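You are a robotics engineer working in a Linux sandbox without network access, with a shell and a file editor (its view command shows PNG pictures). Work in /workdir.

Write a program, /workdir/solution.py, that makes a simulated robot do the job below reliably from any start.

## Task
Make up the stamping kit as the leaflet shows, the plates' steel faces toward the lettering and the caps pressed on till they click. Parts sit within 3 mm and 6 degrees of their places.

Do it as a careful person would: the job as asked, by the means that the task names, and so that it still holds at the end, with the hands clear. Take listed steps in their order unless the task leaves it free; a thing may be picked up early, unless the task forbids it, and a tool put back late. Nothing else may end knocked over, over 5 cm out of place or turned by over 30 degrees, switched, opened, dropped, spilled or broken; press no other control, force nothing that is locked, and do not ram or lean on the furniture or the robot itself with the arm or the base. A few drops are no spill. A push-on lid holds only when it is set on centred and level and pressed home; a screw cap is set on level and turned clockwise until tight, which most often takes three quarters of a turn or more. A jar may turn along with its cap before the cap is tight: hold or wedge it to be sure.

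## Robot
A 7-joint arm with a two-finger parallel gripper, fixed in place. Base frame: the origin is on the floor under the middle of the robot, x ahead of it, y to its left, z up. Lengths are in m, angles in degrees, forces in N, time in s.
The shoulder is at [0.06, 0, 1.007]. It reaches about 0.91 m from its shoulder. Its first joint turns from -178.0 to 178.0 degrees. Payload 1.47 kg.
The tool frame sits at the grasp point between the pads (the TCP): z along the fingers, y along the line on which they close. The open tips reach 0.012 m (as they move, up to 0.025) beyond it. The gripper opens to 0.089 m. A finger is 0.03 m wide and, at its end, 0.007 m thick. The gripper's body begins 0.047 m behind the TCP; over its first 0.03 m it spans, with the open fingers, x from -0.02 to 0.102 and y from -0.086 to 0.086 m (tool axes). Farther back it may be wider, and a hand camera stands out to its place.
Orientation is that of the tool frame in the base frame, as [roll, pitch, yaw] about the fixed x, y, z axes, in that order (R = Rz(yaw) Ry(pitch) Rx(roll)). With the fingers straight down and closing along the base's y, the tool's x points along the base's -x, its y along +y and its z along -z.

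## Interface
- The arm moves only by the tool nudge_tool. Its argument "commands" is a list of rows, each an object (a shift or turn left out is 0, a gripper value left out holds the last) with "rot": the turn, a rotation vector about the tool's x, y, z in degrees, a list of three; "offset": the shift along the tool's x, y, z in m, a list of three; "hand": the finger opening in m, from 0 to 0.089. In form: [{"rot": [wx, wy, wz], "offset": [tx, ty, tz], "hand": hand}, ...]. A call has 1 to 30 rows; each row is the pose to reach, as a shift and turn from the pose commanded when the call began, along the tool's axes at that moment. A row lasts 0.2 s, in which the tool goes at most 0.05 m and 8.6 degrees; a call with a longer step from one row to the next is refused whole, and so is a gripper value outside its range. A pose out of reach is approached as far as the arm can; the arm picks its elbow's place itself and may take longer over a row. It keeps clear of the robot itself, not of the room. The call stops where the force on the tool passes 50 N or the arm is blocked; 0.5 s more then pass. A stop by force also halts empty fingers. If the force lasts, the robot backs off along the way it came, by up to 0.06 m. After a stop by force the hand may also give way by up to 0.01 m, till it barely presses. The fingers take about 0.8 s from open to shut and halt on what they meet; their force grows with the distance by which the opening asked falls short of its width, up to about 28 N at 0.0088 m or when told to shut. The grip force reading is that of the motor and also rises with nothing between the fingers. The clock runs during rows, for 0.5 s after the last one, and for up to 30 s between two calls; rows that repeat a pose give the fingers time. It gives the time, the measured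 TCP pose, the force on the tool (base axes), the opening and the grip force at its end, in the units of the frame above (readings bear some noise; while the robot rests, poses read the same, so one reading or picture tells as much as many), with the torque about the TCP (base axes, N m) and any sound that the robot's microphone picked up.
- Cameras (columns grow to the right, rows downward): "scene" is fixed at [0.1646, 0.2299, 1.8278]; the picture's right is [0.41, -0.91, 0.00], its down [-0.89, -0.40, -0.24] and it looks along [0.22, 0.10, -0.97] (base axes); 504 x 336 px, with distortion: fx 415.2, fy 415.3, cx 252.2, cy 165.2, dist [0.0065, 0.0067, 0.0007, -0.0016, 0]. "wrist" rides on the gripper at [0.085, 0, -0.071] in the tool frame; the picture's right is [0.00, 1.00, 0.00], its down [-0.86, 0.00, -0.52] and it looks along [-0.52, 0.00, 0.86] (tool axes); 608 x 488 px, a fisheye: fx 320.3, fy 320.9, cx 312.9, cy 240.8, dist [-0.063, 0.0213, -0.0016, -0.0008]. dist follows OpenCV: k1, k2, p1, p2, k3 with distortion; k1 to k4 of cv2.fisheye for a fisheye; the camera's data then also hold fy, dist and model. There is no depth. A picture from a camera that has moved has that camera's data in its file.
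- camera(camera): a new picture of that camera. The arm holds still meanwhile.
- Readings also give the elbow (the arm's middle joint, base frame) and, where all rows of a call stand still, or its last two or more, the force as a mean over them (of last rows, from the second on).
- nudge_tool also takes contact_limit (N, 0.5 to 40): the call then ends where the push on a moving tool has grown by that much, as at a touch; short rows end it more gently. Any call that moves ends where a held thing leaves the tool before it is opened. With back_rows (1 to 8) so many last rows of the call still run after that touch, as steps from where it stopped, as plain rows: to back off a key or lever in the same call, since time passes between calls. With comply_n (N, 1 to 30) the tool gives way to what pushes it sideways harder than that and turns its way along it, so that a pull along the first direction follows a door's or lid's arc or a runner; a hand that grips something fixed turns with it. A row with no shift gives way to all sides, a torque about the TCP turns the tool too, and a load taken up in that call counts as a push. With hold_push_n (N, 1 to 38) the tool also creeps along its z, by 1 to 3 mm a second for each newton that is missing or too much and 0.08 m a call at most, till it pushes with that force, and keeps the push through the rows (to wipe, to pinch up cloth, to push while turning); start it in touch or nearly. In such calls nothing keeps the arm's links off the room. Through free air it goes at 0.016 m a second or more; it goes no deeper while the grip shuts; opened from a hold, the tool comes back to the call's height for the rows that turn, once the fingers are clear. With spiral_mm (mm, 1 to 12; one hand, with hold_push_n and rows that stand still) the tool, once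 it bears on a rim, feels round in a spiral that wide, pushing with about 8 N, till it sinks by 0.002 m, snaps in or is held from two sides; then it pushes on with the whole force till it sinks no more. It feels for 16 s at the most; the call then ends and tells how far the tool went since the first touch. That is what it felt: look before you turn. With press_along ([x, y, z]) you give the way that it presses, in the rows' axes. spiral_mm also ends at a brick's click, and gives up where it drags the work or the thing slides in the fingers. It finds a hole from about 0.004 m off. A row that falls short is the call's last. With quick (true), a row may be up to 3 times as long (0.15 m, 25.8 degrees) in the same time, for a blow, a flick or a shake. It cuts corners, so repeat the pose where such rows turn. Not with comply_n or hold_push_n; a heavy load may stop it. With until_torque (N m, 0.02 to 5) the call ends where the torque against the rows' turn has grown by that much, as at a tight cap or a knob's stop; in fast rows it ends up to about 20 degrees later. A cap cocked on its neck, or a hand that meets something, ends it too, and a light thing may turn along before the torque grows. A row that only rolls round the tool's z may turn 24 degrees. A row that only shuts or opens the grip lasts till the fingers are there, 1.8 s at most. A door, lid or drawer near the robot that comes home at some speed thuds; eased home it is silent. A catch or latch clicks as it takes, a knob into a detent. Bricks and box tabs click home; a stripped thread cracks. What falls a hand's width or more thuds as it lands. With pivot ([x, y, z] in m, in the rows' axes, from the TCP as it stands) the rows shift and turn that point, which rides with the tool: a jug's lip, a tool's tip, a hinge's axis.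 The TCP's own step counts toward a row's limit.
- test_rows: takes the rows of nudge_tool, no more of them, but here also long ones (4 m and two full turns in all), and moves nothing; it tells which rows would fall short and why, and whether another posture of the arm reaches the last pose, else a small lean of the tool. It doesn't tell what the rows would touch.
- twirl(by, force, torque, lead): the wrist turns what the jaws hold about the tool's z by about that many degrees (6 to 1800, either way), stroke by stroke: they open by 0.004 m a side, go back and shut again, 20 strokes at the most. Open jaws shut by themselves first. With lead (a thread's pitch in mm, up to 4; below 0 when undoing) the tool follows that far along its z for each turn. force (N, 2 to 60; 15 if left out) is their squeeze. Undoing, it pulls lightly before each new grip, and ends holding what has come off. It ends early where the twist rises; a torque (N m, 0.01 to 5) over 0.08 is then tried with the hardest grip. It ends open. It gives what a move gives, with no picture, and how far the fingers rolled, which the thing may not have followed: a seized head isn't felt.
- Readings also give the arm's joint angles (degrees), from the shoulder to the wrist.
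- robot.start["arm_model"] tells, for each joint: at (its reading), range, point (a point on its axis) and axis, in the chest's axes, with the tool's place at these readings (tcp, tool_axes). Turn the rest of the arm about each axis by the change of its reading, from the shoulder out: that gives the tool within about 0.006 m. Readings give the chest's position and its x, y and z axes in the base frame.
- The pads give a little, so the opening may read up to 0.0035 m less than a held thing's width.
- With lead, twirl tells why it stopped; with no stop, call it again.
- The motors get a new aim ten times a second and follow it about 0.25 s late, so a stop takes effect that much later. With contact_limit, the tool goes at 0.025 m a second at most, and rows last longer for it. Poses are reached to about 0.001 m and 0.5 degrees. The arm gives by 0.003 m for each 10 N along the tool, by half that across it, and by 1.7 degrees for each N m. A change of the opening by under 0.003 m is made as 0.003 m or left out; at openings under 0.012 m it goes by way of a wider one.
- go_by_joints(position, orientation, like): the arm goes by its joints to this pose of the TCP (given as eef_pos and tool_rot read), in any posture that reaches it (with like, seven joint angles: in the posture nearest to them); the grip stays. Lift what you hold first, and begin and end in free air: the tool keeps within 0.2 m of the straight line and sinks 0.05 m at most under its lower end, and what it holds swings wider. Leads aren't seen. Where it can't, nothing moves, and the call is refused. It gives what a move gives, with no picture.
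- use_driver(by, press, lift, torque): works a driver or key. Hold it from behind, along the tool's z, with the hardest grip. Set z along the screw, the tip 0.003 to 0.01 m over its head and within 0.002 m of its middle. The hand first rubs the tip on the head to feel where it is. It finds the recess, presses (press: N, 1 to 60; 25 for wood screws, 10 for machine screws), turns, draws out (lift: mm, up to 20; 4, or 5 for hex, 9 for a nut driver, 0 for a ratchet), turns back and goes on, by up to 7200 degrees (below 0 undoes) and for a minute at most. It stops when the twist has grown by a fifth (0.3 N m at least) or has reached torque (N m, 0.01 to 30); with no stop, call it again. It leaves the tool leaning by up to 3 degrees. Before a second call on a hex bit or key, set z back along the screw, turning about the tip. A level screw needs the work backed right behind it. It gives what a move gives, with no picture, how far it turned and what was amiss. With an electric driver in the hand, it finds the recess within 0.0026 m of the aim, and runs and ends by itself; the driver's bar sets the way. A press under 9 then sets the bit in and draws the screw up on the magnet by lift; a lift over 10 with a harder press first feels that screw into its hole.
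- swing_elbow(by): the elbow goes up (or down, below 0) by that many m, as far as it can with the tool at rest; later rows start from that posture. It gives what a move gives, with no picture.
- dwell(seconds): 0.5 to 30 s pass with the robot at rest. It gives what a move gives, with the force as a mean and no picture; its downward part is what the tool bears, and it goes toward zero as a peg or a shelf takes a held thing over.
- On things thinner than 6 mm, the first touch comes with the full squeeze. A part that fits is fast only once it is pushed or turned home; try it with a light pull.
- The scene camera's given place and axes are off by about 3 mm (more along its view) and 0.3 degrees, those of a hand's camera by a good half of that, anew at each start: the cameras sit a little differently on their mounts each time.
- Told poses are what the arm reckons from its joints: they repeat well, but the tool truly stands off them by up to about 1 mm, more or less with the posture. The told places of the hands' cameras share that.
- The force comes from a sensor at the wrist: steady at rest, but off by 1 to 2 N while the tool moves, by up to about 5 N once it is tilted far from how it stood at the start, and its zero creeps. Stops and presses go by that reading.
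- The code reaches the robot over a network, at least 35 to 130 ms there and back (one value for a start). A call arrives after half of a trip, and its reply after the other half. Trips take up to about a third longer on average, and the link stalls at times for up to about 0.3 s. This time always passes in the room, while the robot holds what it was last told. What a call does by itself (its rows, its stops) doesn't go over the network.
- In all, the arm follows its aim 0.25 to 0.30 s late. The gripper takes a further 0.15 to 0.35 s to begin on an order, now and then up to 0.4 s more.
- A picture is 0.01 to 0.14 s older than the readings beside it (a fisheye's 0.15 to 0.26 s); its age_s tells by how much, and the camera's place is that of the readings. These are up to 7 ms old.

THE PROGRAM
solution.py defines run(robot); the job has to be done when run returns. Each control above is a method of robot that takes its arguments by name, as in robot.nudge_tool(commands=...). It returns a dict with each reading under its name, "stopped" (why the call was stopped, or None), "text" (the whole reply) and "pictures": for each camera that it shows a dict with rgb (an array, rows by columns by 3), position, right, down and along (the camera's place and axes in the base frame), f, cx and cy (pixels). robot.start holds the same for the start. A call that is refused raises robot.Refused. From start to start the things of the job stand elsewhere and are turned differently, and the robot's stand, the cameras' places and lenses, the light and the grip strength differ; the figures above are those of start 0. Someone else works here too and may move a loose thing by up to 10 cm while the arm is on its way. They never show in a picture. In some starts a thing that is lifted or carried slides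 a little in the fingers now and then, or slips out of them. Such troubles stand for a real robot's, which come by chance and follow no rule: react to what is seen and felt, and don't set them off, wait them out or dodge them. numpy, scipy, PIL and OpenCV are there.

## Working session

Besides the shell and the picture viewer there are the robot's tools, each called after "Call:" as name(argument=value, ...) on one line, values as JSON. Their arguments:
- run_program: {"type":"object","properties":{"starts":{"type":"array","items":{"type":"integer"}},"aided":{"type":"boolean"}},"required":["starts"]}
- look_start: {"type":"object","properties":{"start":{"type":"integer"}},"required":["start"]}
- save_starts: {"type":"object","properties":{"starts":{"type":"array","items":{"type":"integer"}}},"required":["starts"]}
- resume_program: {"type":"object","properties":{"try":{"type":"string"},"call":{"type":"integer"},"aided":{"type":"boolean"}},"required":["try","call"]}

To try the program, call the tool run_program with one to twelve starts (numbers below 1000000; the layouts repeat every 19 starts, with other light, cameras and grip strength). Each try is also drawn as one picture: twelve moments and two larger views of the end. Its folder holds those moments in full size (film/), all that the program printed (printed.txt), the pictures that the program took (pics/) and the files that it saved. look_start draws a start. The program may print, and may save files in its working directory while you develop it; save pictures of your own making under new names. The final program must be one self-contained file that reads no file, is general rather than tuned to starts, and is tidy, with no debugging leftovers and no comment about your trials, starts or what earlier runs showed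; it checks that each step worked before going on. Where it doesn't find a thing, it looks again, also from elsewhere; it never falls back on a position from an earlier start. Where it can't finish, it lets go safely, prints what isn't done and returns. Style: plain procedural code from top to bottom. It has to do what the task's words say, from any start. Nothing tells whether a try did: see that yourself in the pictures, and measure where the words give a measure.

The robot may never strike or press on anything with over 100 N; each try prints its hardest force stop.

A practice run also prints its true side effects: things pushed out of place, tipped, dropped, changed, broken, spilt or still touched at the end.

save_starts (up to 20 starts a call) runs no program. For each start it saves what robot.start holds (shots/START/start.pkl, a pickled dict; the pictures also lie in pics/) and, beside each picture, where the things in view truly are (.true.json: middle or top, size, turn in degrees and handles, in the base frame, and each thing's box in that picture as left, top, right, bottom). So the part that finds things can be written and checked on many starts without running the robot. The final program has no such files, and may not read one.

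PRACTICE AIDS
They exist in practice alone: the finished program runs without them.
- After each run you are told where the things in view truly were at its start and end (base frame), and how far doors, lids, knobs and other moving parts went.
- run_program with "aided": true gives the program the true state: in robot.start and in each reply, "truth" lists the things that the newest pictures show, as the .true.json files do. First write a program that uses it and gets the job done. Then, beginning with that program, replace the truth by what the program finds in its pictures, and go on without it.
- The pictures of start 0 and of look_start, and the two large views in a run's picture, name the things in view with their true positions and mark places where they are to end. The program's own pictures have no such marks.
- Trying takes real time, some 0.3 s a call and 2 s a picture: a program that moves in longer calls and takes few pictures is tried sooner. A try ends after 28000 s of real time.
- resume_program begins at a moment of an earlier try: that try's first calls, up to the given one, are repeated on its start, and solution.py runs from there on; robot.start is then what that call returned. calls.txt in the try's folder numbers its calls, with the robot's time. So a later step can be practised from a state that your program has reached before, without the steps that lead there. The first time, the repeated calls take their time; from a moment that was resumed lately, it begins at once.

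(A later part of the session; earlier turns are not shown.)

```bash
cd /workdir && wc -l src/*.py && cat dev/build.sh && ls runs | tail -5 && cat src/a_head.py
```

```text
  212 src/a_head.py
  205 src/b_see.py
  273 src/c_find.py
  309 src/d_plan.py
  166 src/e_move.py
  358 src/f_job.py
 1523 total
#!/bin/bash
cd /workdir
if [ "$1" = final ]; then cat src/*.py > solution.py; else cat src/*.py dev/hooks.py > solution.py; fi
python3 -m py_compile solution.py && wc -l solution.py
018_start8
018_start9
019_start14
019_start16
019_start22
"""Makes up the stamping kit: finds the parts with the hand camera and sets them into the caddy."""
from itertools import islice

import cv2
import numpy as np
from scipy import ndimage
from scipy.spatial.transform import Rotation

UP = np.array([0.0, 0.0, 1.0])
TIP = 0.0245            # reach of the nearly shut finger tips beyond the TCP
PAD = 0.016             # half of a finger's width
WIDE = 0.089            # full opening
SPARES = ((0.015, 0), (0.009, 2))           # how much wider than a part the fingers open, and what that costs a plan
CAMERA = np.array([0.085, 0.0, -0.070])     # hand camera in the tool frame
CAMERA_AXIS = np.array([-0.517, 0.0, 0.856])

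# Sizes of the kit's things. Round parts: sections of (colour, [(height, radius), ...]); None is the part's own colour.
TABLE_HEIGHTS = (0.75, 0.71, 0.79, 0.67, 0.83)      # where the search for the table top begins
CADDY = np.array([0.304, 0.160, 0.030])
DEPTH = 0.016           # of the caddy's holes and slots
LEAFLET = np.array([0.420, 0.003, 0.297])
LEAFLET_LEAN = 30.0
MAT = 0.008
MATS = np.array([[0.250, 0.190, MAT], [0.200, 0.190, MAT]])
FLAT = {"plate": np.array([0.125, 0.003, 0.074]), "scraper": np.array([0.080, 0.002, 0.050])}
BAND = 0.011            # a plate's y axis points to its coloured back; over the steel face there is a coloured band
FLIPS = np.array([np.diag(signs) for signs in ((1, 1, 1), (-1, -1, 1), (1, -1, -1), (-1, 1, -1))], float)
ROUND = {
    "barrel": [(None, [(0, 0.0156), (0.0012, 0.0168), (0.0327, 0.0169)]), ("steel", [(0.0327, 0.0171), (0.040, 0.0156)])],
    "head": [(None, [(0, 0.0106), (0.0012, 0.0115), (0.0105, 0.0115)]),
             (None, [(0.0105, 0.0135), (0.0195, 0.0136), (0.0235, 0.0117), (0.026, 0.006)])],
    "cap": [(None, [(0, 0.0173), (0.0012, 0.0181), (0.028, 0.0181)])],
    "polish": [(None, [(0, 0.0105), (0.002, 0.0133), (0.0264, 0.0133), (0.031, 0.010), (0.0317, 0.007)]),
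               ("black", [(0.0317, 0.0076), (0.058, 0.0076)])],
}

# The leaflet's steps in order: kind, colour and place in the caddy's frame (x to the holes' end, lettering on -y).
KIT = [("barrel", "teal", 0.0241, 0.042), ("barrel", "purple", 0.0743, 0.042), ("barrel", "pink", 0.1243, 0.042),
       ("head", "rose", 0.0241, 0.042), ("head", "rose", 0.0743, 0.042), ("head", "rose", 0.1243, 0.042),
       ("cap", "white", 0.0241, 0.042), ("cap", "white", 0.0743, 0.042), ("cap", "white", 0.1243, 0.042),
       ("polish", "white", 0.0043, -0.042), ("polish", "gold", 0.0454, -0.042),
       ("polish", "red", 0.0864, -0.042), ("polish", "green", 0.1274, -0.042),
       ("plate", "blue", -0.075, 0.060), ("plate", "gold", -0.075, 0.028), ("plate", "red", -0.075, -0.0043),
       ("scraper", "orange", -0.090, -0.0466)]
OPENING = {"barrel": 0.0183, "polish": 0.0148, "plate": (0.0641, 0.0026), "scraper": (0.0416, 0.002)}

# For each kind: how high it sits over the holes' floor, how far it sinks in, and for seating a round one the height of
# the finger tips over its foot and its width there.
SEATING = {"barrel": (0, DEPTH, 0.020, 0.034), "head": (0.030, 0.010, 0.0115, 0.027), "cap": (0.032, 0.023, 0.008, 0.036),
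           "polish": (0, DEPTH, 0.036, 0.015), "plate": (0, DEPTH), "scraper": (0, DEPTH)}
# Heights and widths at which a round part can be held at any angle.
WAISTS = {"barrel": [(0.019, 0.034)], "head": [(0.0143, 0.027)], "cap": [(0.015, 0.036)],
          "polish": [(0.018, 0.027), (0.046, 0.015)]}
# The hand behind the fingers as boxes (centre, size) in the tool frame: palm, body, plug, camera, strut and wrist.
HAND = [((0, 0, -0.065), (0.048, 0.104, 0.036)), ((0, 0, -0.130), (0.080, 0.104, 0.100)),
        ((-0.046, 0, -0.101), (0.032, 0.050, 0.046)), ((0.091, 0, -0.083), (0.042, 0.034, 0.040)),
        ((0.060, 0, -0.112), (0.060, 0.030, 0.040)), ((0, 0, -0.260), (0.130, 0.130, 0.160))]
JOINTS = np.array([[-170, -110, -170, 12, -110, 12, -152], [170, 110, 170, 170, 110, 165, 152]])    # working range

# Colours as log(red/green), log(blue/green), log(brightness); then the spreads: along a direction (degrees) of the
# first two, across it, and of the brightness.
COLOURS = {
    "table": (0.22, -0.39, 4.85, -62, 0.060, 0.020, 0.30),
    "mat": (0.08, 0.12, 4.95, 70, 0.035, 0.020, 0.30),
    "caddy": (0.25, -0.22, 4.55, -48, 0.090, 0.022, 0.28),
    "black": (0.12, -0.04, 3.50, -65, 0.130, 0.070, 0.28),
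    "grey": (0.04, -0.06, 4.40, -55, 0.055, 0.025, 0.30),
    "white": (0.05, -0.08, 5.25, -55, 0.055, 0.022, 0.28),
    "rose": (0.22, -0.08, 5.20, -30, 0.055, 0.035, 0.25),
    "pink": (0.60, 0.15, 4.70, -70, 0.100, 0.085, 0.28),
    "teal": (-0.72, 0.03, 4.40, 3, 0.280, 0.050, 0.30),
    "purple": (0.47, 0.67, 4.35, 55, 0.200, 0.060, 0.30),
    "red": (1.20, 0.18, 4.25, 17, 0.270, 0.130, 0.30),
    "green": (-0.47, -0.47, 4.15, 42, 0.250, 0.080, 0.30),
    "gold": (0.36, -1.50, 4.60, -88, 0.400, 0.070, 0.35),
    "blue": (-0.33, 0.67, 4.40, -55, 0.200, 0.090, 0.30),
    "orange": (0.82, -0.80, 4.70, -65, 0.180, 0.060, 0.30),
}

CELL = 0.004            # of the grid on which the table is mapped
GRID = np.dstack(np.meshgrid(np.arange(-0.3, 1.2, CELL), np.arange(-1.0, 1.2, CELL), indexing="ij"))

arm = {}        # the robot, its model and its last readings
world = {}      # what has been seen: caddy, leaflet, mats, parts, walls


# ---------------------------------------------------------------- geometry

def unit(v):
    return v / np.maximum(np.linalg.norm(v, axis=-1, keepdims=True), 1e-12)


def turn(axes, angles):
    return Rotation.from_euler(axes, angles, degrees=True).as_matrix()


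def bearing(v):
    return np.degrees(np.arctan2(v[..., 1], v[..., 0]))


def angle(a, b):
    return np.degrees(np.arccos(np.clip(np.sum(a * b, -1), -1, 1)))


def tool_frame(heading, lean=0.0):
    """Fingers down with the camera on the side of heading; lean swings the tips toward that side."""
    return turn("yz", np.stack(np.broadcast_arrays(-lean, heading), -1)) @ np.diag([1.0, -1.0, -1.0])


def turn_between(a, b):
    """The turn from frame a to frame b as a rotation vector on a's axes, in degrees."""
    return Rotation.from_matrix(np.swapaxes(a, -1, -2) @ b).as_rotvec(degrees=True)


def combinations(*choices):
    return np.array(np.meshgrid(*choices, indexing="ij"), float).reshape(len(choices), -1)


def block(p, R, size, **more):
    return {"p": np.array(p, float), "R": R, "size": np.array(size, float), **more}


def box(p, R, size, colour):
    return block(p, R, size, sections=[(corners(size), colour)])


def corners(size):
    return (np.indices((2, 2, 2)).reshape(3, -1).T - 0.5) * size


def placed(thing, points):
    return thing["p"] + points @ thing["R"].T


def foot(part):
    """The height of a part's lowest point."""
    return min(placed(part, points)[:, 2].min() for points, _ in part["sections"])


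def tilt(part):
    return angle(part["R"][:, 2], UP)


def ring(radius, height, count=32):
    a = np.arange(count) * 2 * np.pi / count
    return np.c_[radius * np.cos(a), radius * np.sin(a), np.full(count, height)]


def new_part(kind, colour, p, R):
    """A part with its outline as convex sections, each a point cloud with a colour."""
    if kind in FLAT:
        return dict(box(p, R, FLAT[kind], colour), kind=kind, colour=colour)
    height, radius = np.max([point for _, profile in ROUND[kind] for point in profile], 0)
    sections = [(np.vstack([ring(r, h - height / 2) for h, r in profile]), own or colour) for own, profile in ROUND[kind]]
    return block(p, R, [2 * radius, 2 * radius, height], kind=kind, colour=colour, sections=sections)


def name_of(part):
    return part["kind"], part["colour"]


def known_parts():
    return world["parts"] + list(world["set"].values())


def new_caddy(p, R):
    sections = [(corners(CADDY), "caddy")]
    for kind, _, x, y in KIT:
        if kind in OPENING:
            rim = corners([*OPENING[kind], 0])[::2] * 2 if kind in FLAT else ring(OPENING[kind], 0)
            sections.append((rim + [x, y, CADDY[2] / 2], "dark"))
    return block(p, R, CADDY, sections=sections)


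def tip_reach(gap):
    return -0.030 + np.sqrt(0.055 ** 2 - (gap / 2 - 0.009) ** 2)


def finger_blocks(gap):
    """Pads, their backings and the links of both fingers, in the tool frame."""
    g, tip = gap / 2, tip_reach(gap)
    blocks = []
    for side in (1, -1):
        blocks.append(block([0, side * (g + 0.0037), tip - 0.020], np.eye(3), [2 * PAD, 0.0074, 0.040]))
        blocks.append(block([0, side * (g + 0.011), tip - 0.033], np.eye(3), [0.016, 0.007, 0.034]))
        knuckle, root = np.array([0, side * (g + 0.016), tip - 0.044]), np.array([0, side * 0.040, -0.062])
        blocks.append(block(knuckle, np.eye(3), [0.030, 0.022, 0.020]))
        blocks.append(block((knuckle + root) / 2 + [0, side * 0.010, -0.006], np.eye(3), [0.030, 0.040, 0.030]))
    return blocks


def spacing(thing, places):
    """Signed distance of places (x, y) from the footprint of a thing."""
    R, size = thing["R"], thing["size"]
    way = unit(R[:2, 2] if thing.get("kind") in ROUND and abs(R[2, 2]) < 0.999 else R[:2, 0])
    axes = np.array([way, [-way[1], way[0]]]).T
    beyond = abs((places - thing["p"][:2]) @ axes) - abs(axes.T @ R[:2]) @ size / 2
    return np.linalg.norm(np.maximum(beyond, 0), axis=-1) + np.minimum(beyond.max(-1), 0)


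def hidden(points, eye, things):
    """Which points have one of the things' boxes between them and the eye."""
    covered, things = np.zeros(len(points), bool), list(things)
    if len(things) and len(points):
        frames, half = np.array([t["R"] for t in things]), np.array([t["size"] for t in things])[:, None] / 2
        start = (eye - np.array([t["p"] for t in things]))[:, None] @ frames
        way = (points - eye) @ frames + 1e-12
        near, far = (-half - start) / way, (half - start) / way
        enter, leave = np.minimum(near, far).max(2), np.maximum(near, far).min(2)
        covered = ((enter < leave) & (enter < 0.985) & (leave > 0)).any(0)
    return covered
```

```bash
cd /workdir && cat src/b_see.py
```

```text
# ---------------------------------------------------------------- pictures

def project(view, points):
    d = (points - view["eye"]) @ view["axes"].T
    r = np.hypot(d[..., 0], d[..., 1]) + 1e-12
    t = np.minimum(np.arctan2(r, d[..., 2]), 1.4)
    return d[..., :2] * (t * np.polyval(view["lens"], t * t) / r)[..., None] * view["f"] + view["centre"]


def sample(image, pixels):
    """An image's values between its pixels; one that is kept in bytes gives shares from 0 to 1."""
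    flat = pixels.reshape(len(pixels), -1, 2).astype(np.float32)
    values = cv2.remap(image, flat, None, cv2.INTER_LINEAR).reshape(pixels.shape[:-1] + image.shape[2:])
    return values / np.float32(255) if image.dtype == np.uint8 else values


def features(x):
    return np.stack([np.log(x[..., 0] / x[..., 1]), np.log(x[..., 2] / x[..., 1]), np.log(x.mean(-1))], -1)


def classify(rgb, clipped):
    """How likely each pixel shows each colour. A clipped channel counts as bright as the colour would have it."""
    x, bright, likely = features(rgb + 10), clipped.any(2), {}
    lit, cut = rgb[bright] + 10, clipped[bright]
    for name, (u, v, light, way, along, across, spread) in COLOURS.items():
        hue = np.exp([u, 0, v])
        x[bright] = features(lit + cut * (hue * (lit / hue).max(1, keepdims=True) - lit))
        miss = (x - np.float32([u, v, light])) @ np.float32(turn("z", way) / [along, across, spread])
        likely[name] = (1 + (miss ** 2).sum(2) / 6) ** -4.5 / (along * across * spread) ** 0.5
    total = sum(likely.values()) + 1e-3
    likely["white"] += clipped.min(2) * total
    likely["rose"] += 0.3 * likely["caddy"]
    likely["ground"] = likely["table"] + likely["mat"]
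    likely["steel"] = likely["white"] + likely["grey"] + likely["black"]
    return {name: np.uint8(255 * np.minimum(value / total, 1) + 0.5) for name, value in likely.items()}


def balance(rgb, gain, tint):
    """Channel gains that give the table and the mats their usual brightness and, with tint, their usual colour."""
    pixels = rgb[::4, ::4].reshape(-1, 3)
    usual = np.array([COLOURS["table"][:3], COLOURS["mat"][:3]])
    for width in (0.08, 0.06, 0.04, 0.03, 0.03, 0.02, 0.02) if tint else (0.03, 0.03):
        miss = features(pixels * gain + 10)[:, None] - usual
        weight = np.exp(-0.5 * ((miss / [width, width, 0.5]) ** 2).sum(2)) * [1, 4]
        u, v, light = (miss * weight[..., None]).sum((0, 1)) / (weight.sum() + 100)
        gain = gain * np.exp(-light - tint * np.array([u, 0, v]))
    return gain


def remount(view):
    """Sets the view's camera as it truly sits on the hand."""
    view["eye"] = view["told"][0] + view["R"] @ world["mount"][:3]
    view["axes"] = view["told"][1:] @ Rotation.from_rotvec(view["R"] @ world["mount"][3:]).as_matrix().T


def new_view(picture, p, R, gap):
    """A picture of the hand camera with its balanced colours, their classes and the pixels that the hand leaves free."""
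    view = {"told": np.array([picture[name] for name in ("position", "right", "down", "along")], float), "p": p, "R": R,
            "f": np.array([picture["f"], picture["fy"]]), "centre": np.array([picture["cx"], picture["cy"]]),
            "lens": np.r_[np.array(picture["dist"])[3::-1], 1.0]}
    remount(view)
    raw = cv2.GaussianBlur(picture["rgb"].astype(np.float32), (0, 0), 0.7)
    rows, columns = np.indices(raw.shape[:2]) - view["centre"][::-1, None, None]
    free = 255 * np.uint8((np.hypot(rows, columns) < 1.02 * view["f"][0]) & (rows < 0.57 * view["f"][1]))
    for piece in finger_blocks(gap):
        outline = project(view, p + placed(piece, corners(piece["size"])) @ R.T)
        cv2.fillConvexPoly(free, cv2.convexHull(outline.round().astype(np.int32)), 0)
    view["free"] = cv2.erode(free, np.ones((5, 5)), borderValue=0)
    usable = (view["free"] > 0) & (raw.max(2) < 245)
    gain = balance(raw * usable[..., None], world.get("gain", np.ones(3)), "gain" not in world)
    world.setdefault("gain", gain)
    rgb = raw * gain.astype(np.float32)
    view["image"] = np.dstack([rgb.mean(2), 2 * (rgb[..., ::2] - rgb[..., 1:2])])
    view["is"] = classify(rgb, np.clip((raw - 240) / 10, 0, 1))
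    return view


def hulls(view, thing):
    """Each section's silhouette as a loop of points in space, the nearest section first."""
    found = []
    for points, colour in thing["sections"]:
        points = placed(thing, points)
        ahead = unit(unit(points - view["eye"]).mean(0))
        right = unit(np.cross([0.36, 0.48, 0.8], ahead))
        d = (points - view["eye"]) @ np.array([right, np.cross(ahead, right), ahead]).T
        order = cv2.convexHull(np.float32(1000 * d[:, :2] / np.maximum(d[:, 2:], 1e-3)), returnPoints=False)[:, 0]
        found.append((np.linalg.norm(points.mean(0) - view["eye"]), points[order], colour))
    return [entry[1:] for entry in sorted(found, key=lambda entry: entry[0])]


def outline(view, thing):
    """Points along the visible edges of a thing, with their directions and the colour on their inner side."""
    if "edges" in thing:
        return [(placed(thing, thing["edges"][0]), thing["edges"][1] @ thing["R"].T, "dark")]
    loops, edges = hulls(view, thing), []
    for k, (loop, colour) in enumerate(loops):
        way = np.roll(loop, -1, 0) - loop
        counts = np.ceil(np.linalg.norm(way, axis=1) / (0.004 if colour != "caddy" else 0.008)).astype(int)
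        side = np.repeat(np.arange(len(loop)), counts)
        share = (np.arange(len(side)) - (np.cumsum(counts) - counts)[side] + 0.5) / counts[side]
        points, keep = loop[side] + share[:, None] * way[side], np.ones(len(side), bool)
        for j, (other, other_colour) in enumerate(loops):
            if "kind" in thing and (j < k or (j > k and other_colour == colour)):
                walls = unit(np.cross(other - view["eye"], np.roll(other, -1, 0) - other))
                keep &= ((points - view["eye"]) @ walls.T).min(1) < -0.0001
        edges.append((points[keep], unit(way[side][keep]), colour))
    return edges


def find_edges(view, points, ways, colour, reach):
    """Searches across each edge point; gives pixels per metre along the search, the edge's offset and its weight."""
    pixels = project(view, points + 1e-4 * np.vstack([np.zeros(3), np.eye(3)])[:, None])
    slope = (pixels[1:] - pixels[0]).transpose(1, 2, 0) / 1e-4
    along = unit((slope @ ways[..., None])[..., 0])
    outward = along[:, ::-1] * [1, -1]
    steps = np.arange(-reach - 3, reach + 3.1, 0.5)
    line = pixels[0][:, None] + steps[:, None] * outward[:, None]
    image = (sample(view["image"], line + 0.7 * along[:, None]) + sample(view["image"], line - 0.7 * along[:, None])) / 2
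    jump = image[:, 8:-4] - image[:, 4:-8]
    level = (image[:, 8:-4, 0] + image[:, 4:-8, 0]) / 2 + 30
    if colour == "dark":
        strength, fitting = np.maximum(jump[..., 0], 0), np.ones_like(level)
    else:
        own, ground = (ndimage.uniform_filter1d(sample(view["is"][name], line), 5, axis=1) for name in (colour, "ground"))
        strength = np.linalg.norm(jump, axis=2)
        fitting = own[:, 2:-10] - own[:, 10:-2]
        fitting += (ground[:, 10:-2] - ground[:, 2:-10]) * (0.1 + 0.4 * abs(own[:, :-12]) ** 0.25)
        fitting = np.clip(fitting + 0.1, 0.02, 1)
    steps, rows = steps[6:-6], np.arange(len(points))
    merit = np.sqrt(strength / level) * fitting * (1 - 0.3 * (steps / reach) ** 2)
    best = np.clip(merit.argmax(1), 2, len(steps) - 3)
    best += strength[rows[:, None], best[:, None] + [-1, 0, 1]].argmax(1) - 1
    a, b, c = strength[rows[:, None], best[:, None] + [-1, 0, 1]].T
    offset = steps[best] + 0.5 * np.clip(0.5 * (a - c) / np.minimum(a - 2 * b + c, -1e-6), -1, 1)
    weight = np.clip(b / level[rows, best] / 0.12 - 0.2, 0, 1) * np.minimum(2 * fitting[rows, best], 1)
    return (outward[:, None] @ slope)[:, 0], offset, weight, sample(view["free"], pixels[0]) > 0.99


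def measure(view, thing, reach, others=()):
    """A row for each visible edge point of a thing: the point, the pixels per metre across it, its offset and weight."""
    rows = [np.zeros((0, 8))]
    for points, ways, colour in outline(view, thing):
        if len(points):
            slope, offset, weight, free = find_edges(view, points, ways, colour, reach)
            rows.append(np.c_[points, slope, offset, weight][(free | ("edges" in thing)) & ~hidden(points, view["eye"], others)])
    return np.vstack(rows)


def solve(slopes, offsets, weights, spreads, x, reach):
    """The step from x that best explains the offsets, with little regard for those that don't agree with the rest."""
    stiffness, step = 1 / (spreads + 1e-7) ** 2, np.zeros(len(x))
    for scale in (0.6, 0.4, 0.25, 0.2):
        weight = weights / (1 + ((offsets - slopes @ step) / (scale * reach + 0.2)) ** 2)
        step = np.linalg.solve(slopes.T * weight @ slopes + np.diag(stiffness), slopes.T * weight @ offsets - stiffness * x)
    return step


def fit(thing, views, slack, reaches, others=()):
    """Moves a copy of the thing onto its edges in the views. slack: likely shifts (m) and turns (deg) on its own axes.

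    The copy's "match" is the share of its visible outline that lies on an edge, "seen" the count of visible points."""
    moved, x = dict(thing), np.zeros(6)
    for reach in reaches:
        rows = np.vstack([measure(view, moved, reach, others) for view in views])
        if len(rows) < 8:
            return dict(moved, match=0.0, seen=0)
        slopes = np.c_[rows[:, 3:6] @ thing["R"], np.cross(rows[:, :3] - moved["p"], rows[:, 3:6]) @ thing["R"]]
        step = solve(slopes, rows[:, 6], rows[:, 7], slack * np.repeat([1, np.pi / 180], 3), x, reach)
        x += step
        moved.update(p=thing["p"] + thing["R"] @ x[:3], R=thing["R"] @ Rotation.from_rotvec(x[3:]).as_matrix(),
                     match=np.mean(rows[:, 7] * np.exp(-((rows[:, 6] - slopes @ step) / (0.5 * reach)) ** 2)), seen=len(rows))
    return moved


def finger_edges():
    """Points along the outline of the open fingers, and their directions, in the tool frame."""
    g = WIDE / 2 - 0.0001
    lines = [((0.0101, g, 0.00844), (-0.0119, g, 0.00844)), ((-0.0145, g, 0.0045), (-0.0145, g, -0.0245)),
             ((0.0136, g + 0.0057, 0.00996), (0.0136, g + 0.0033, 0.00996)),
             ((0.0151, g + 0.0075, -0.0045), (0.0151, g + 0.0075, 0.0055)),
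             ((0.0071, g + 0.0145, -0.0225), (0.0071, g + 0.0145, -0.0085))]
    points = np.vstack([np.linspace(a, b, 10) for a, b in lines])
    ways = -np.repeat([unit(np.subtract(b, a)) for a, b in lines], 10, 0)
    return np.vstack([points, points * [1, -1, 1]]), np.vstack([ways, ways * [-1, 1, -1]])


def calibrate(views, reaches, caddy=None):
    """Finds how the camera sits on the hand from the open fingers and, if given, the caddy, whose pose it refines."""
    spreads = np.r_[np.full(3, 0.0017), np.full(3, 0.003), np.ones(4)]
    for reach in reaches:
        rows = []
        for view in views:
            fingers = {"p": view["p"], "R": view["R"], "edges": finger_edges()}
            for thing, weight in [(fingers, 15 / len(views))] + [(caddy, 1)] * bool(caddy):
                points, slope, offsets, weights = np.split(measure(view, thing, reach), [3, 6, 7], 1)
                own = np.c_[slope, np.cross(points - thing["p"], slope)[:, 2]] * (thing is caddy)
                rows.append(np.c_[-slope @ view["R"], np.cross(slope, points - view["eye"]) @ view["R"], own, offsets, weights * weight])
        rows = np.vstack(rows)
        step = solve(rows[:, :10], rows[:, 10], rows[:, 11], spreads, np.r_[world["mount"], np.zeros(4)], reach)
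        world["mount"] = world["mount"] + step[:6]
        for view in views:
            remount(view)
        if caddy:
            caddy.update(p=caddy["p"] + step[6:9], R=turn("z", np.degrees(step[9])) @ caddy["R"])
```

```bash
cd /workdir && cat src/c_find.py
```

```text
# ---------------------------------------------------------------- finding things

def frame_on(axis):
    side = unit(np.cross(axis, [0.6, 0.8, 0.0]) if abs(axis[2]) > 0.999 else np.cross(UP, axis))
    return np.array([np.cross(side, axis), side, axis]).T


def blob_centre(views, colour, guess):
    """The point where the lines of sight to the patch of that colour nearest to the guess meet."""
    offsets = np.array([(a, b) for a in range(-8, 9) for b in range(-8, 9) if a * a + b * b <= 64]) * 0.003
    for _ in range(6):
        normal, pull = 0.02 * np.eye(3), np.zeros(3)
        for view in views:
            across = frame_on(unit(guess - view["eye"]))[:, :2]
            pixels = project(view, guess + offsets @ across.T)
            weight = sample(view["is"][colour], pixels) * sample(view["free"], pixels)
            normal += weight.mean() * across @ across.T
            pull += across @ (weight @ offsets) / len(weight)
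        guess = guess + np.linalg.solve(normal, pull)
    return guess


def pose_round(kind, colour, guess, views, others):
    """Fits a round part that may stand, lie, lean or be upside down near the guess."""
    centre = blob_centre(views, colour, guess)
    scale = 0.2 / min(np.linalg.norm(view["eye"] - centre) for view in views)
    axes = [UP, -UP] + [turn("yz", [tilt, h]) @ UP for tilt, step in ((90, 45), (45, 60)) for h in range(0, 360, step)]
    tries = []
    for axis in axes if kind != "cap" else axes[:1] + axes[2:6] + axes[10:]:
        part = new_part(kind, colour, centre, frame_on(axis))
        part["p"] = centre + axis * {"polish": 0.013, "barrel": 0.005}.get(kind, 0)
        tries.append(fit(part, views, [0.006] * 3 + [20, 20, 0], [round(r * scale) + 2 for r in (9, 6, 3)], others))
    tries.sort(key=lambda part: -part["match"])
    tries = [fit(part, views, [0.006] * 3 + [20, 20, 0], (5, 4, 3, 2, 2), others) for part in tries[:5]]
    best = max(tries, key=lambda part: part["match"])
    if kind == "cap" and best["R"][2, 2] < 0:
        best["R"] = frame_on(-best["R"][:, 2])
    for part in tries:
        for end in (UP, -UP):
            if angle(part["R"][:, 2], end) < 25:
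                level = fit(dict(part, R=frame_on(end)), views, [0.006] * 3 + [0] * 3, (3, 2, 2), others)
                level["match"] += 0.15 if angle(part["R"][:, 2], end) < 11 else 0.04
                best = max(best, level, key=lambda part: part["match"])
    return best


def likeness(part, points, frames, views, others=()):
    """For poses of a flat part, how much of it the views show there, less what they show of the ground through it."""
    spots = combinations(np.linspace(-0.45, 0.45, 6), [0], (-0.42, -0.2, 0.03, 0.24, 0.43)).T * part["size"]
    cloud, total = points[:, None] + spots @ frames.transpose(0, 2, 1), 0.0
    for view in views:
        pixels, side = project(view, cloud), np.sum(unit(view["eye"] - points) * frames[:, :, 1], 1)
        own, steel, ground, caddy = (sample(view["is"][name], pixels) for name in (part["colour"], "steel", "ground", "caddy"))
        shiny = (side[:, None] < 0) & (spots[:, 2] < part["size"][2] / 2 - BAND) & (part["kind"] == "plate")
        visible = sample(view["free"], pixels) * ~hidden(cloud.reshape(-1, 3), view["eye"], others).reshape(own.shape)
        total += abs(side) * np.mean(visible * (np.where(shiny, 0.4 * steel - own, 1.5 * own - 0.4 * steel) - ground - caddy), 1)
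    return total / len(views)


def search_flat(part, seeds, views):
    """The pose of a flat part that may lie or lean in any way at one of the seeds, by narrowing down random tries."""
    random = np.random.default_rng(0)
    frames = Rotation.from_quat(random.normal(size=(24000, 4))).as_matrix()
    points = random.choice(seeds, 24000) + (frames @ (random.uniform(-0.6, 0.6, (24000, 3, 1)) * part["size"][:, None]))[..., 0]
    for spread in np.geomspace(1, 0.1, 9):
        points[:, 2] = np.maximum(points[:, 2], world["table"] + abs(frames[:, 2]) @ part["size"] / 2)
        best = np.repeat(np.argsort(-likeness(part, points, frames, views))[:int(20 + 200 * spread)], 30)
        steps = random.normal(size=(len(best), 6)) * spread * (np.arange(len(best)) % 30 > 0)[:, None]
        points, frames = points[best] + 0.009 * steps[:, :3], frames[best] @ Rotation.from_rotvec(0.2 * steps[:, 3:]).as_matrix()
    return dict(part, p=points[0], R=frames[0])


def pose_flat(part, seeds, views, others):
    """Fits a plate or the scraper where it is thought to be or else at the seeds, and tells its sides apart."""
    found = fit(part, views, [0.005, 0.005, 0.003, 3, 2, 5], (7, 5, 3, 2, 2), others)
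    if found["match"] < 0.6:
        other = fit(search_flat(part, seeds, views), views, [0.004] * 3 + [4] * 3, (5, 3, 2, 2), others)
        found = other if other["match"] > found["match"] + 0.08 else found
    frames = found["R"] @ FLIPS
    scores = likeness(part, np.tile(found["p"], (4, 1)), frames, views, others)
    scores += 0.02 * frames[:, 2, 2] + 0.002 * np.sum(frames * part["R"], (1, 2))
    return dict(found, R=frames[scores.argmax()])


def floor_plan(views, height, colours):
    """For each cell of a level grid, how surely the views show each of the colours there."""
    cells = np.dstack([GRID, np.full(GRID.shape[:2], height)])
    sums, count = {name: 0.0 for name in colours}, 0.0
    for view in views:
        pixels = project(view, cells)
        weight = sample(view["free"], pixels) * np.clip(unit(view["eye"] - cells)[..., 2] - 0.35, 0, 1)
        count = count + weight
        for name in colours:
            sums[name] = sums[name] + weight * sample(view["is"][name], pixels)
    return {name: np.float32(total / (count + 0.05)) for name, total in sums.items()}


def best_fits(plan, zones, yaws, count=1):
    """The places and yaws at which a pattern of weighted rectangles (x0, x1, y0, y1, weight) suits the plan best."""
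    span, scores, found = np.arange(-62, 63) * CELL, [], []
    for yaw in yaws:
        x, y = np.moveaxis(np.dstack(np.meshgrid(span, span, indexing="ij")) @ turn("z", yaw)[:2, :2], 2, 0)
        kernel = 0.0
        for x0, x1, y0, y1, weight in zones:
            inside = (x >= x0) & (x <= x1) & (y >= y0) & (y <= y1)
            kernel = kernel + weight * inside / inside.sum()
        scores.append(cv2.filter2D(plan, -1, np.float32(kernel), borderType=cv2.BORDER_CONSTANT))
    scores = np.array(scores)
    for _ in range(count):
        k, i, j = np.unravel_index(scores.argmax(), scores.shape)
        found.append((GRID[i, j], yaws[k]))
        scores[:, np.linalg.norm(GRID - GRID[i, j], axis=2) < 0.08] = -np.inf
    return found


def best_match(things):
    return max(things, key=lambda thing: thing["match"])


def find_caddy(views, table):
    x, y, z = CADDY / 2
    plan = floor_plan(views, table + z, ["caddy"])["caddy"]
    centre, yaw = best_fits(plan, [(-x, x, -y, y, 1.7), (-x - 0.02, x + 0.02, -y - 0.02, y + 0.02, -1)], range(0, 180, 4))[0]
    return best_match(fit(new_caddy([*centre, table + z], turn("z", yaw + flip)), views, [0.02, 0.02, 0.01, 0, 0, 5],
                          (10, 7, 5, 3, 2, 2)) for flip in (0, 180))


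def find_leaflet(views):
    """The leaflet, found by the white margin along its foot; it faces the robot."""
    x, plan = LEAFLET[0] / 2, floor_plan(views, world["table"], ["white", "ground", "caddy"])
    zones = [(-x, x, 0, 0.016, 1), (-x, x, -0.02, 0, -1), (-x - 0.04, -x, -0.01, 0.03, -0.3), (x, x + 0.04, -0.01, 0.03, -0.3)]
    near = np.linalg.norm(GRID - world["caddy"]["p"][:2], axis=2) < 0.6
    yaws, tries = bearing(world["caddy"]["p"]) + np.arange(-160, -19, 3), []
    for place, yaw in best_fits((plan["white"] - plan["ground"] - plan["caddy"]) * near, zones, yaws, 6):
        R = turn("xz", [-LEAFLET_LEAN, yaw])
        sheet = box([*place, world["table"]] + R[:, 2] * LEAFLET[2] / 2, R, LEAFLET, "white")
        tries.append(fit(sheet, views, [0.01, 0.01, 0.01, 1, 2, 3], (12, 8, 5, 3)))
        if tries[-1]["match"] > 0.7:
            break
    return best_match(tries)


def blank_leaflet(views):
    """Takes the leaflet with its printed parts out of the views."""
    rim = placed(world["leaflet"], np.array([(x, 0, z) for x in np.linspace(-0.52, 0.52, 9) for z in (-0.5, 0.52)]) * LEAFLET)
    for view in views:
        cv2.fillConvexPoly(view["free"], cv2.convexHull(project(view, rim).round().astype(np.int32)), 0)


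def find_mats(views):
    """Finds the two flat mats, where the table is bare, and boxes round the other lavender things: heaps of cloth."""
    plan = floor_plan(views, world["table"] + MAT / 2, ["table", "mat"])
    world.update(mats=[], heaps=[], bare=plan["table"] + plan["mat"])
    cover = (1 - plan["table"]) * cv2.dilate(np.float32(plan["mat"] > 0.3), np.ones((13, 13)))
    cover[spacing(world["caddy"], GRID) < 0] = 0
    for size in MATS:
        x, y, z = size / 2
        centre, yaw = best_fits(cover, [(-x, x, -y, y, 2), (-x - 0.016, x + 0.016, -y - 0.016, y + 0.016, -1.3)], range(0, 180, 3))[0]
        mat = best_match(fit(box([*centre, world["table"] + z], turn("z", yaw + more), size, "mat"), views,
                             [0.01, 0.01, 0, 0, 0, 3], (7, 4, 2, 2), [world["caddy"]]) for more in (0, 90))
        world["mats"].append(mat)
        cover[spacing(mat, GRID) < 0.02] = 0
    count, label = cv2.connectedComponents(np.uint8(cover * plan["mat"] > 0.2))
    for cells in (GRID[label == k] for k in range(1, count)):
        if len(cells) * CELL ** 2 > 0.004:
            centre, size, yaw = cv2.minAreaRect(np.float32(cells))
            world["heaps"].append(block([*centre, world["table"]], turn("z", yaw), [*np.add(size, 0.01), 0.12]))


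def find_walls(views):
    """For each cell of the grid, its distance from the nearest wall."""
    plan = floor_plan(views, world["table"], ["white", "grey"])
    solid = cv2.morphologyEx(np.uint8(plan["white"] + plan["grey"] > 0.7), cv2.MORPH_OPEN, np.ones((18, 18)))
    solid[np.linalg.norm(GRID - arm["shoulder"][:2], axis=2) < 0.45] = 0
    return np.minimum(cv2.distanceTransform(1 - solid, cv2.DIST_L2, 5) * CELL, 1.0)


def best_views(views, point, others, count):
    """The nearest views in which the point is in plain sight."""
    def remoteness(view):
        pixels = project(view, point + corners(np.full(3, 0.02)))
        blocked = 1 - sample(view["free"], pixels).mean() + hidden(point[None], view["eye"], others)[0]
        return np.linalg.norm(view["eye"] - point) + 0.5 * blocked
    return sorted(views, key=remoteness)[:count]


def credit(part):
    """How sure a fitted part is: well matched, seen enough, resting on something, and not where close looks found little."""
    rest = ground(part["p"][:2]) + CADDY[2] * (part["kind"] in FLAT or spacing(world["caddy"], part["p"][:2]) < 0.01)
    off = max(world["table"] - foot(part), foot(part) - rest) - 0.008 * (1 + (part["kind"] in FLAT))
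    doubts = sum(name == name_of(part) and np.linalg.norm(p - part["p"]) < 0.03 for name, p in world["doubts"])
    return part["match"] * min(1, 0.3 + part["seen"] / 80) - np.clip(25 * off, 0, 1) - 0.12 * doubts


def patches(views, colour, height):
    """The places at that height where a colour stands out from what is round it, the strongest first."""
    plan = floor_plan(views, world["table"] + height, [colour])[colour]
    score = cv2.GaussianBlur(plan, (0, 0), 1.5) - cv2.GaussianBlur(plan, (0, 0), 8)
    score[np.min([spacing(thing, GRID) for thing in world["mats"] + [world["caddy"]]], 0) > 0.3] = 0
    score[(world["walls"] < 0.03) | (np.linalg.norm(GRID - arm["shoulder"][:2], axis=2) < 0.2)] = 0
    score[spacing(world["leaflet"], GRID) < -0.005] = 0
    score[spacing(world["caddy"], GRID) < -0.012] *= 0.5
    for other in known_parts():
        score[spacing(other, GRID) < 0.003] = 0
    while True:
        guess = np.r_[GRID[np.unravel_index(score.argmax(), score.shape)], world["table"] + height]
        yield guess, score.max()
        score[np.linalg.norm(GRID - guess[:2], axis=2) < 0.025] = 0


def find_flat(views, kind, colour):
    """The plate or scraper of that colour; if it stands in the rack, it is found by its upper edge."""
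    x, _, z = FLAT[kind] / 2
    tops = floor_plan(views, world["table"] + MAT + 2 * z - 0.004, [colour])[colour]
    yaws = bearing(world["leaflet"]["R"][:, 0]) + np.arange(-90, 90, 6)
    centre, yaw = best_fits(tops, [(-x, x, -0.004, 0.004, 1.5), (-x - 0.02, x + 0.02, -0.016, 0.016, -1)], yaws)[0]
    seeds = [guess for height in (0.004, 0.03, 0.065) for guess, _ in islice(patches(views, colour, height), 3)]
    return pose_flat(new_part(kind, colour, [*centre, world["table"] + MAT + z], turn("z", yaw)), seeds, views, known_parts())


def find_round(views, kind, colour, count):
    """Fits round parts to the strongest patches of their colour, till that many are sure."""
    found, others = [], known_parts() + [world["caddy"]]
    for guess, strength in islice(patches(views, colour, 0.022), count + 4 + len(world["doubts"])):
        if strength > 0.08 and sum(credit(part) > 0.6 for part in found) < count:
            found.append(pose_round(kind, colour, guess, best_views(views, guess, others, 3), others))
    return found


def read_fixtures(views, table):
    """Finds the caddy on a table of about that height, then the leaflet and the walls."""
    caddy = find_caddy(views, table)
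    if caddy["match"] < 0.35:
        return False
    move_caddy(caddy)
    if not world["surveys"]:
        world["table"] = caddy["p"][2] - CADDY[2] / 2
    world["leaflet"] = find_leaflet(views)
    blank_leaflet(views)
    world["walls"] = find_walls(views)
    return world["leaflet"]["match"] > 0.35


def read_parts(views):
    """Finds the parts that are neither set nor held, and the rack that the flat ones stand in."""
    wanted = [step[:2] for k, step in enumerate(KIT) if k not in world["set"]]
    if arm["held"]:
        wanted.remove(name_of(arm["held"]))
    earlier, world["parts"] = world["parts"], []
    for name in sorted(set(wanted), key=lambda name: (name[0] in ROUND, wanted.index(name))):
        found = [find_flat(views, *name)] if name[0] in FLAT else find_round(views, *name, wanted.count(name))
        others = known_parts() + [world["caddy"]]
        found += [fit(part, best_views(views, part["p"], others, 3), [0.002] * 3 + [3, 3, 0], (4, 2, 2), others)
                  for part in earlier if name_of(part) == name]
        for part in sorted(found, key=credit, reverse=True):
            apart = all(np.linalg.norm(part["p"] - other["p"]) > 0.02 for other in known_parts())
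            if name in wanted and apart and credit(part) > 0.2:
                world["parts"].append(part)
                wanted.remove(name)
    slots = [block([*part["p"][:2], world["table"] + MAT], part["R"], [0.150, 0.038, 2 * DEPTH])
             for part in world["parts"] if part["kind"] in FLAT and spacing(world["mats"][0], part["p"][:2]) < 0
             and tilt(part) < 15 and foot(part) < world["table"] + MAT + 0.009]
    world["rack"] = slots + [old for old in world["rack"] if all(spacing(slot, old["p"][:2]) > 0 for slot in slots)]


def move_caddy(caddy):
    """Takes the caddy's new pose, and carries the parts that are set in it along."""
    for part in world["set"].values():
        part["p"] = placed(caddy, (part["p"] - world["caddy"]["p"]) @ world["caddy"]["R"])
        part["R"] = caddy["R"] @ world["caddy"]["R"].T @ part["R"]
    world["caddy"] = caddy
```

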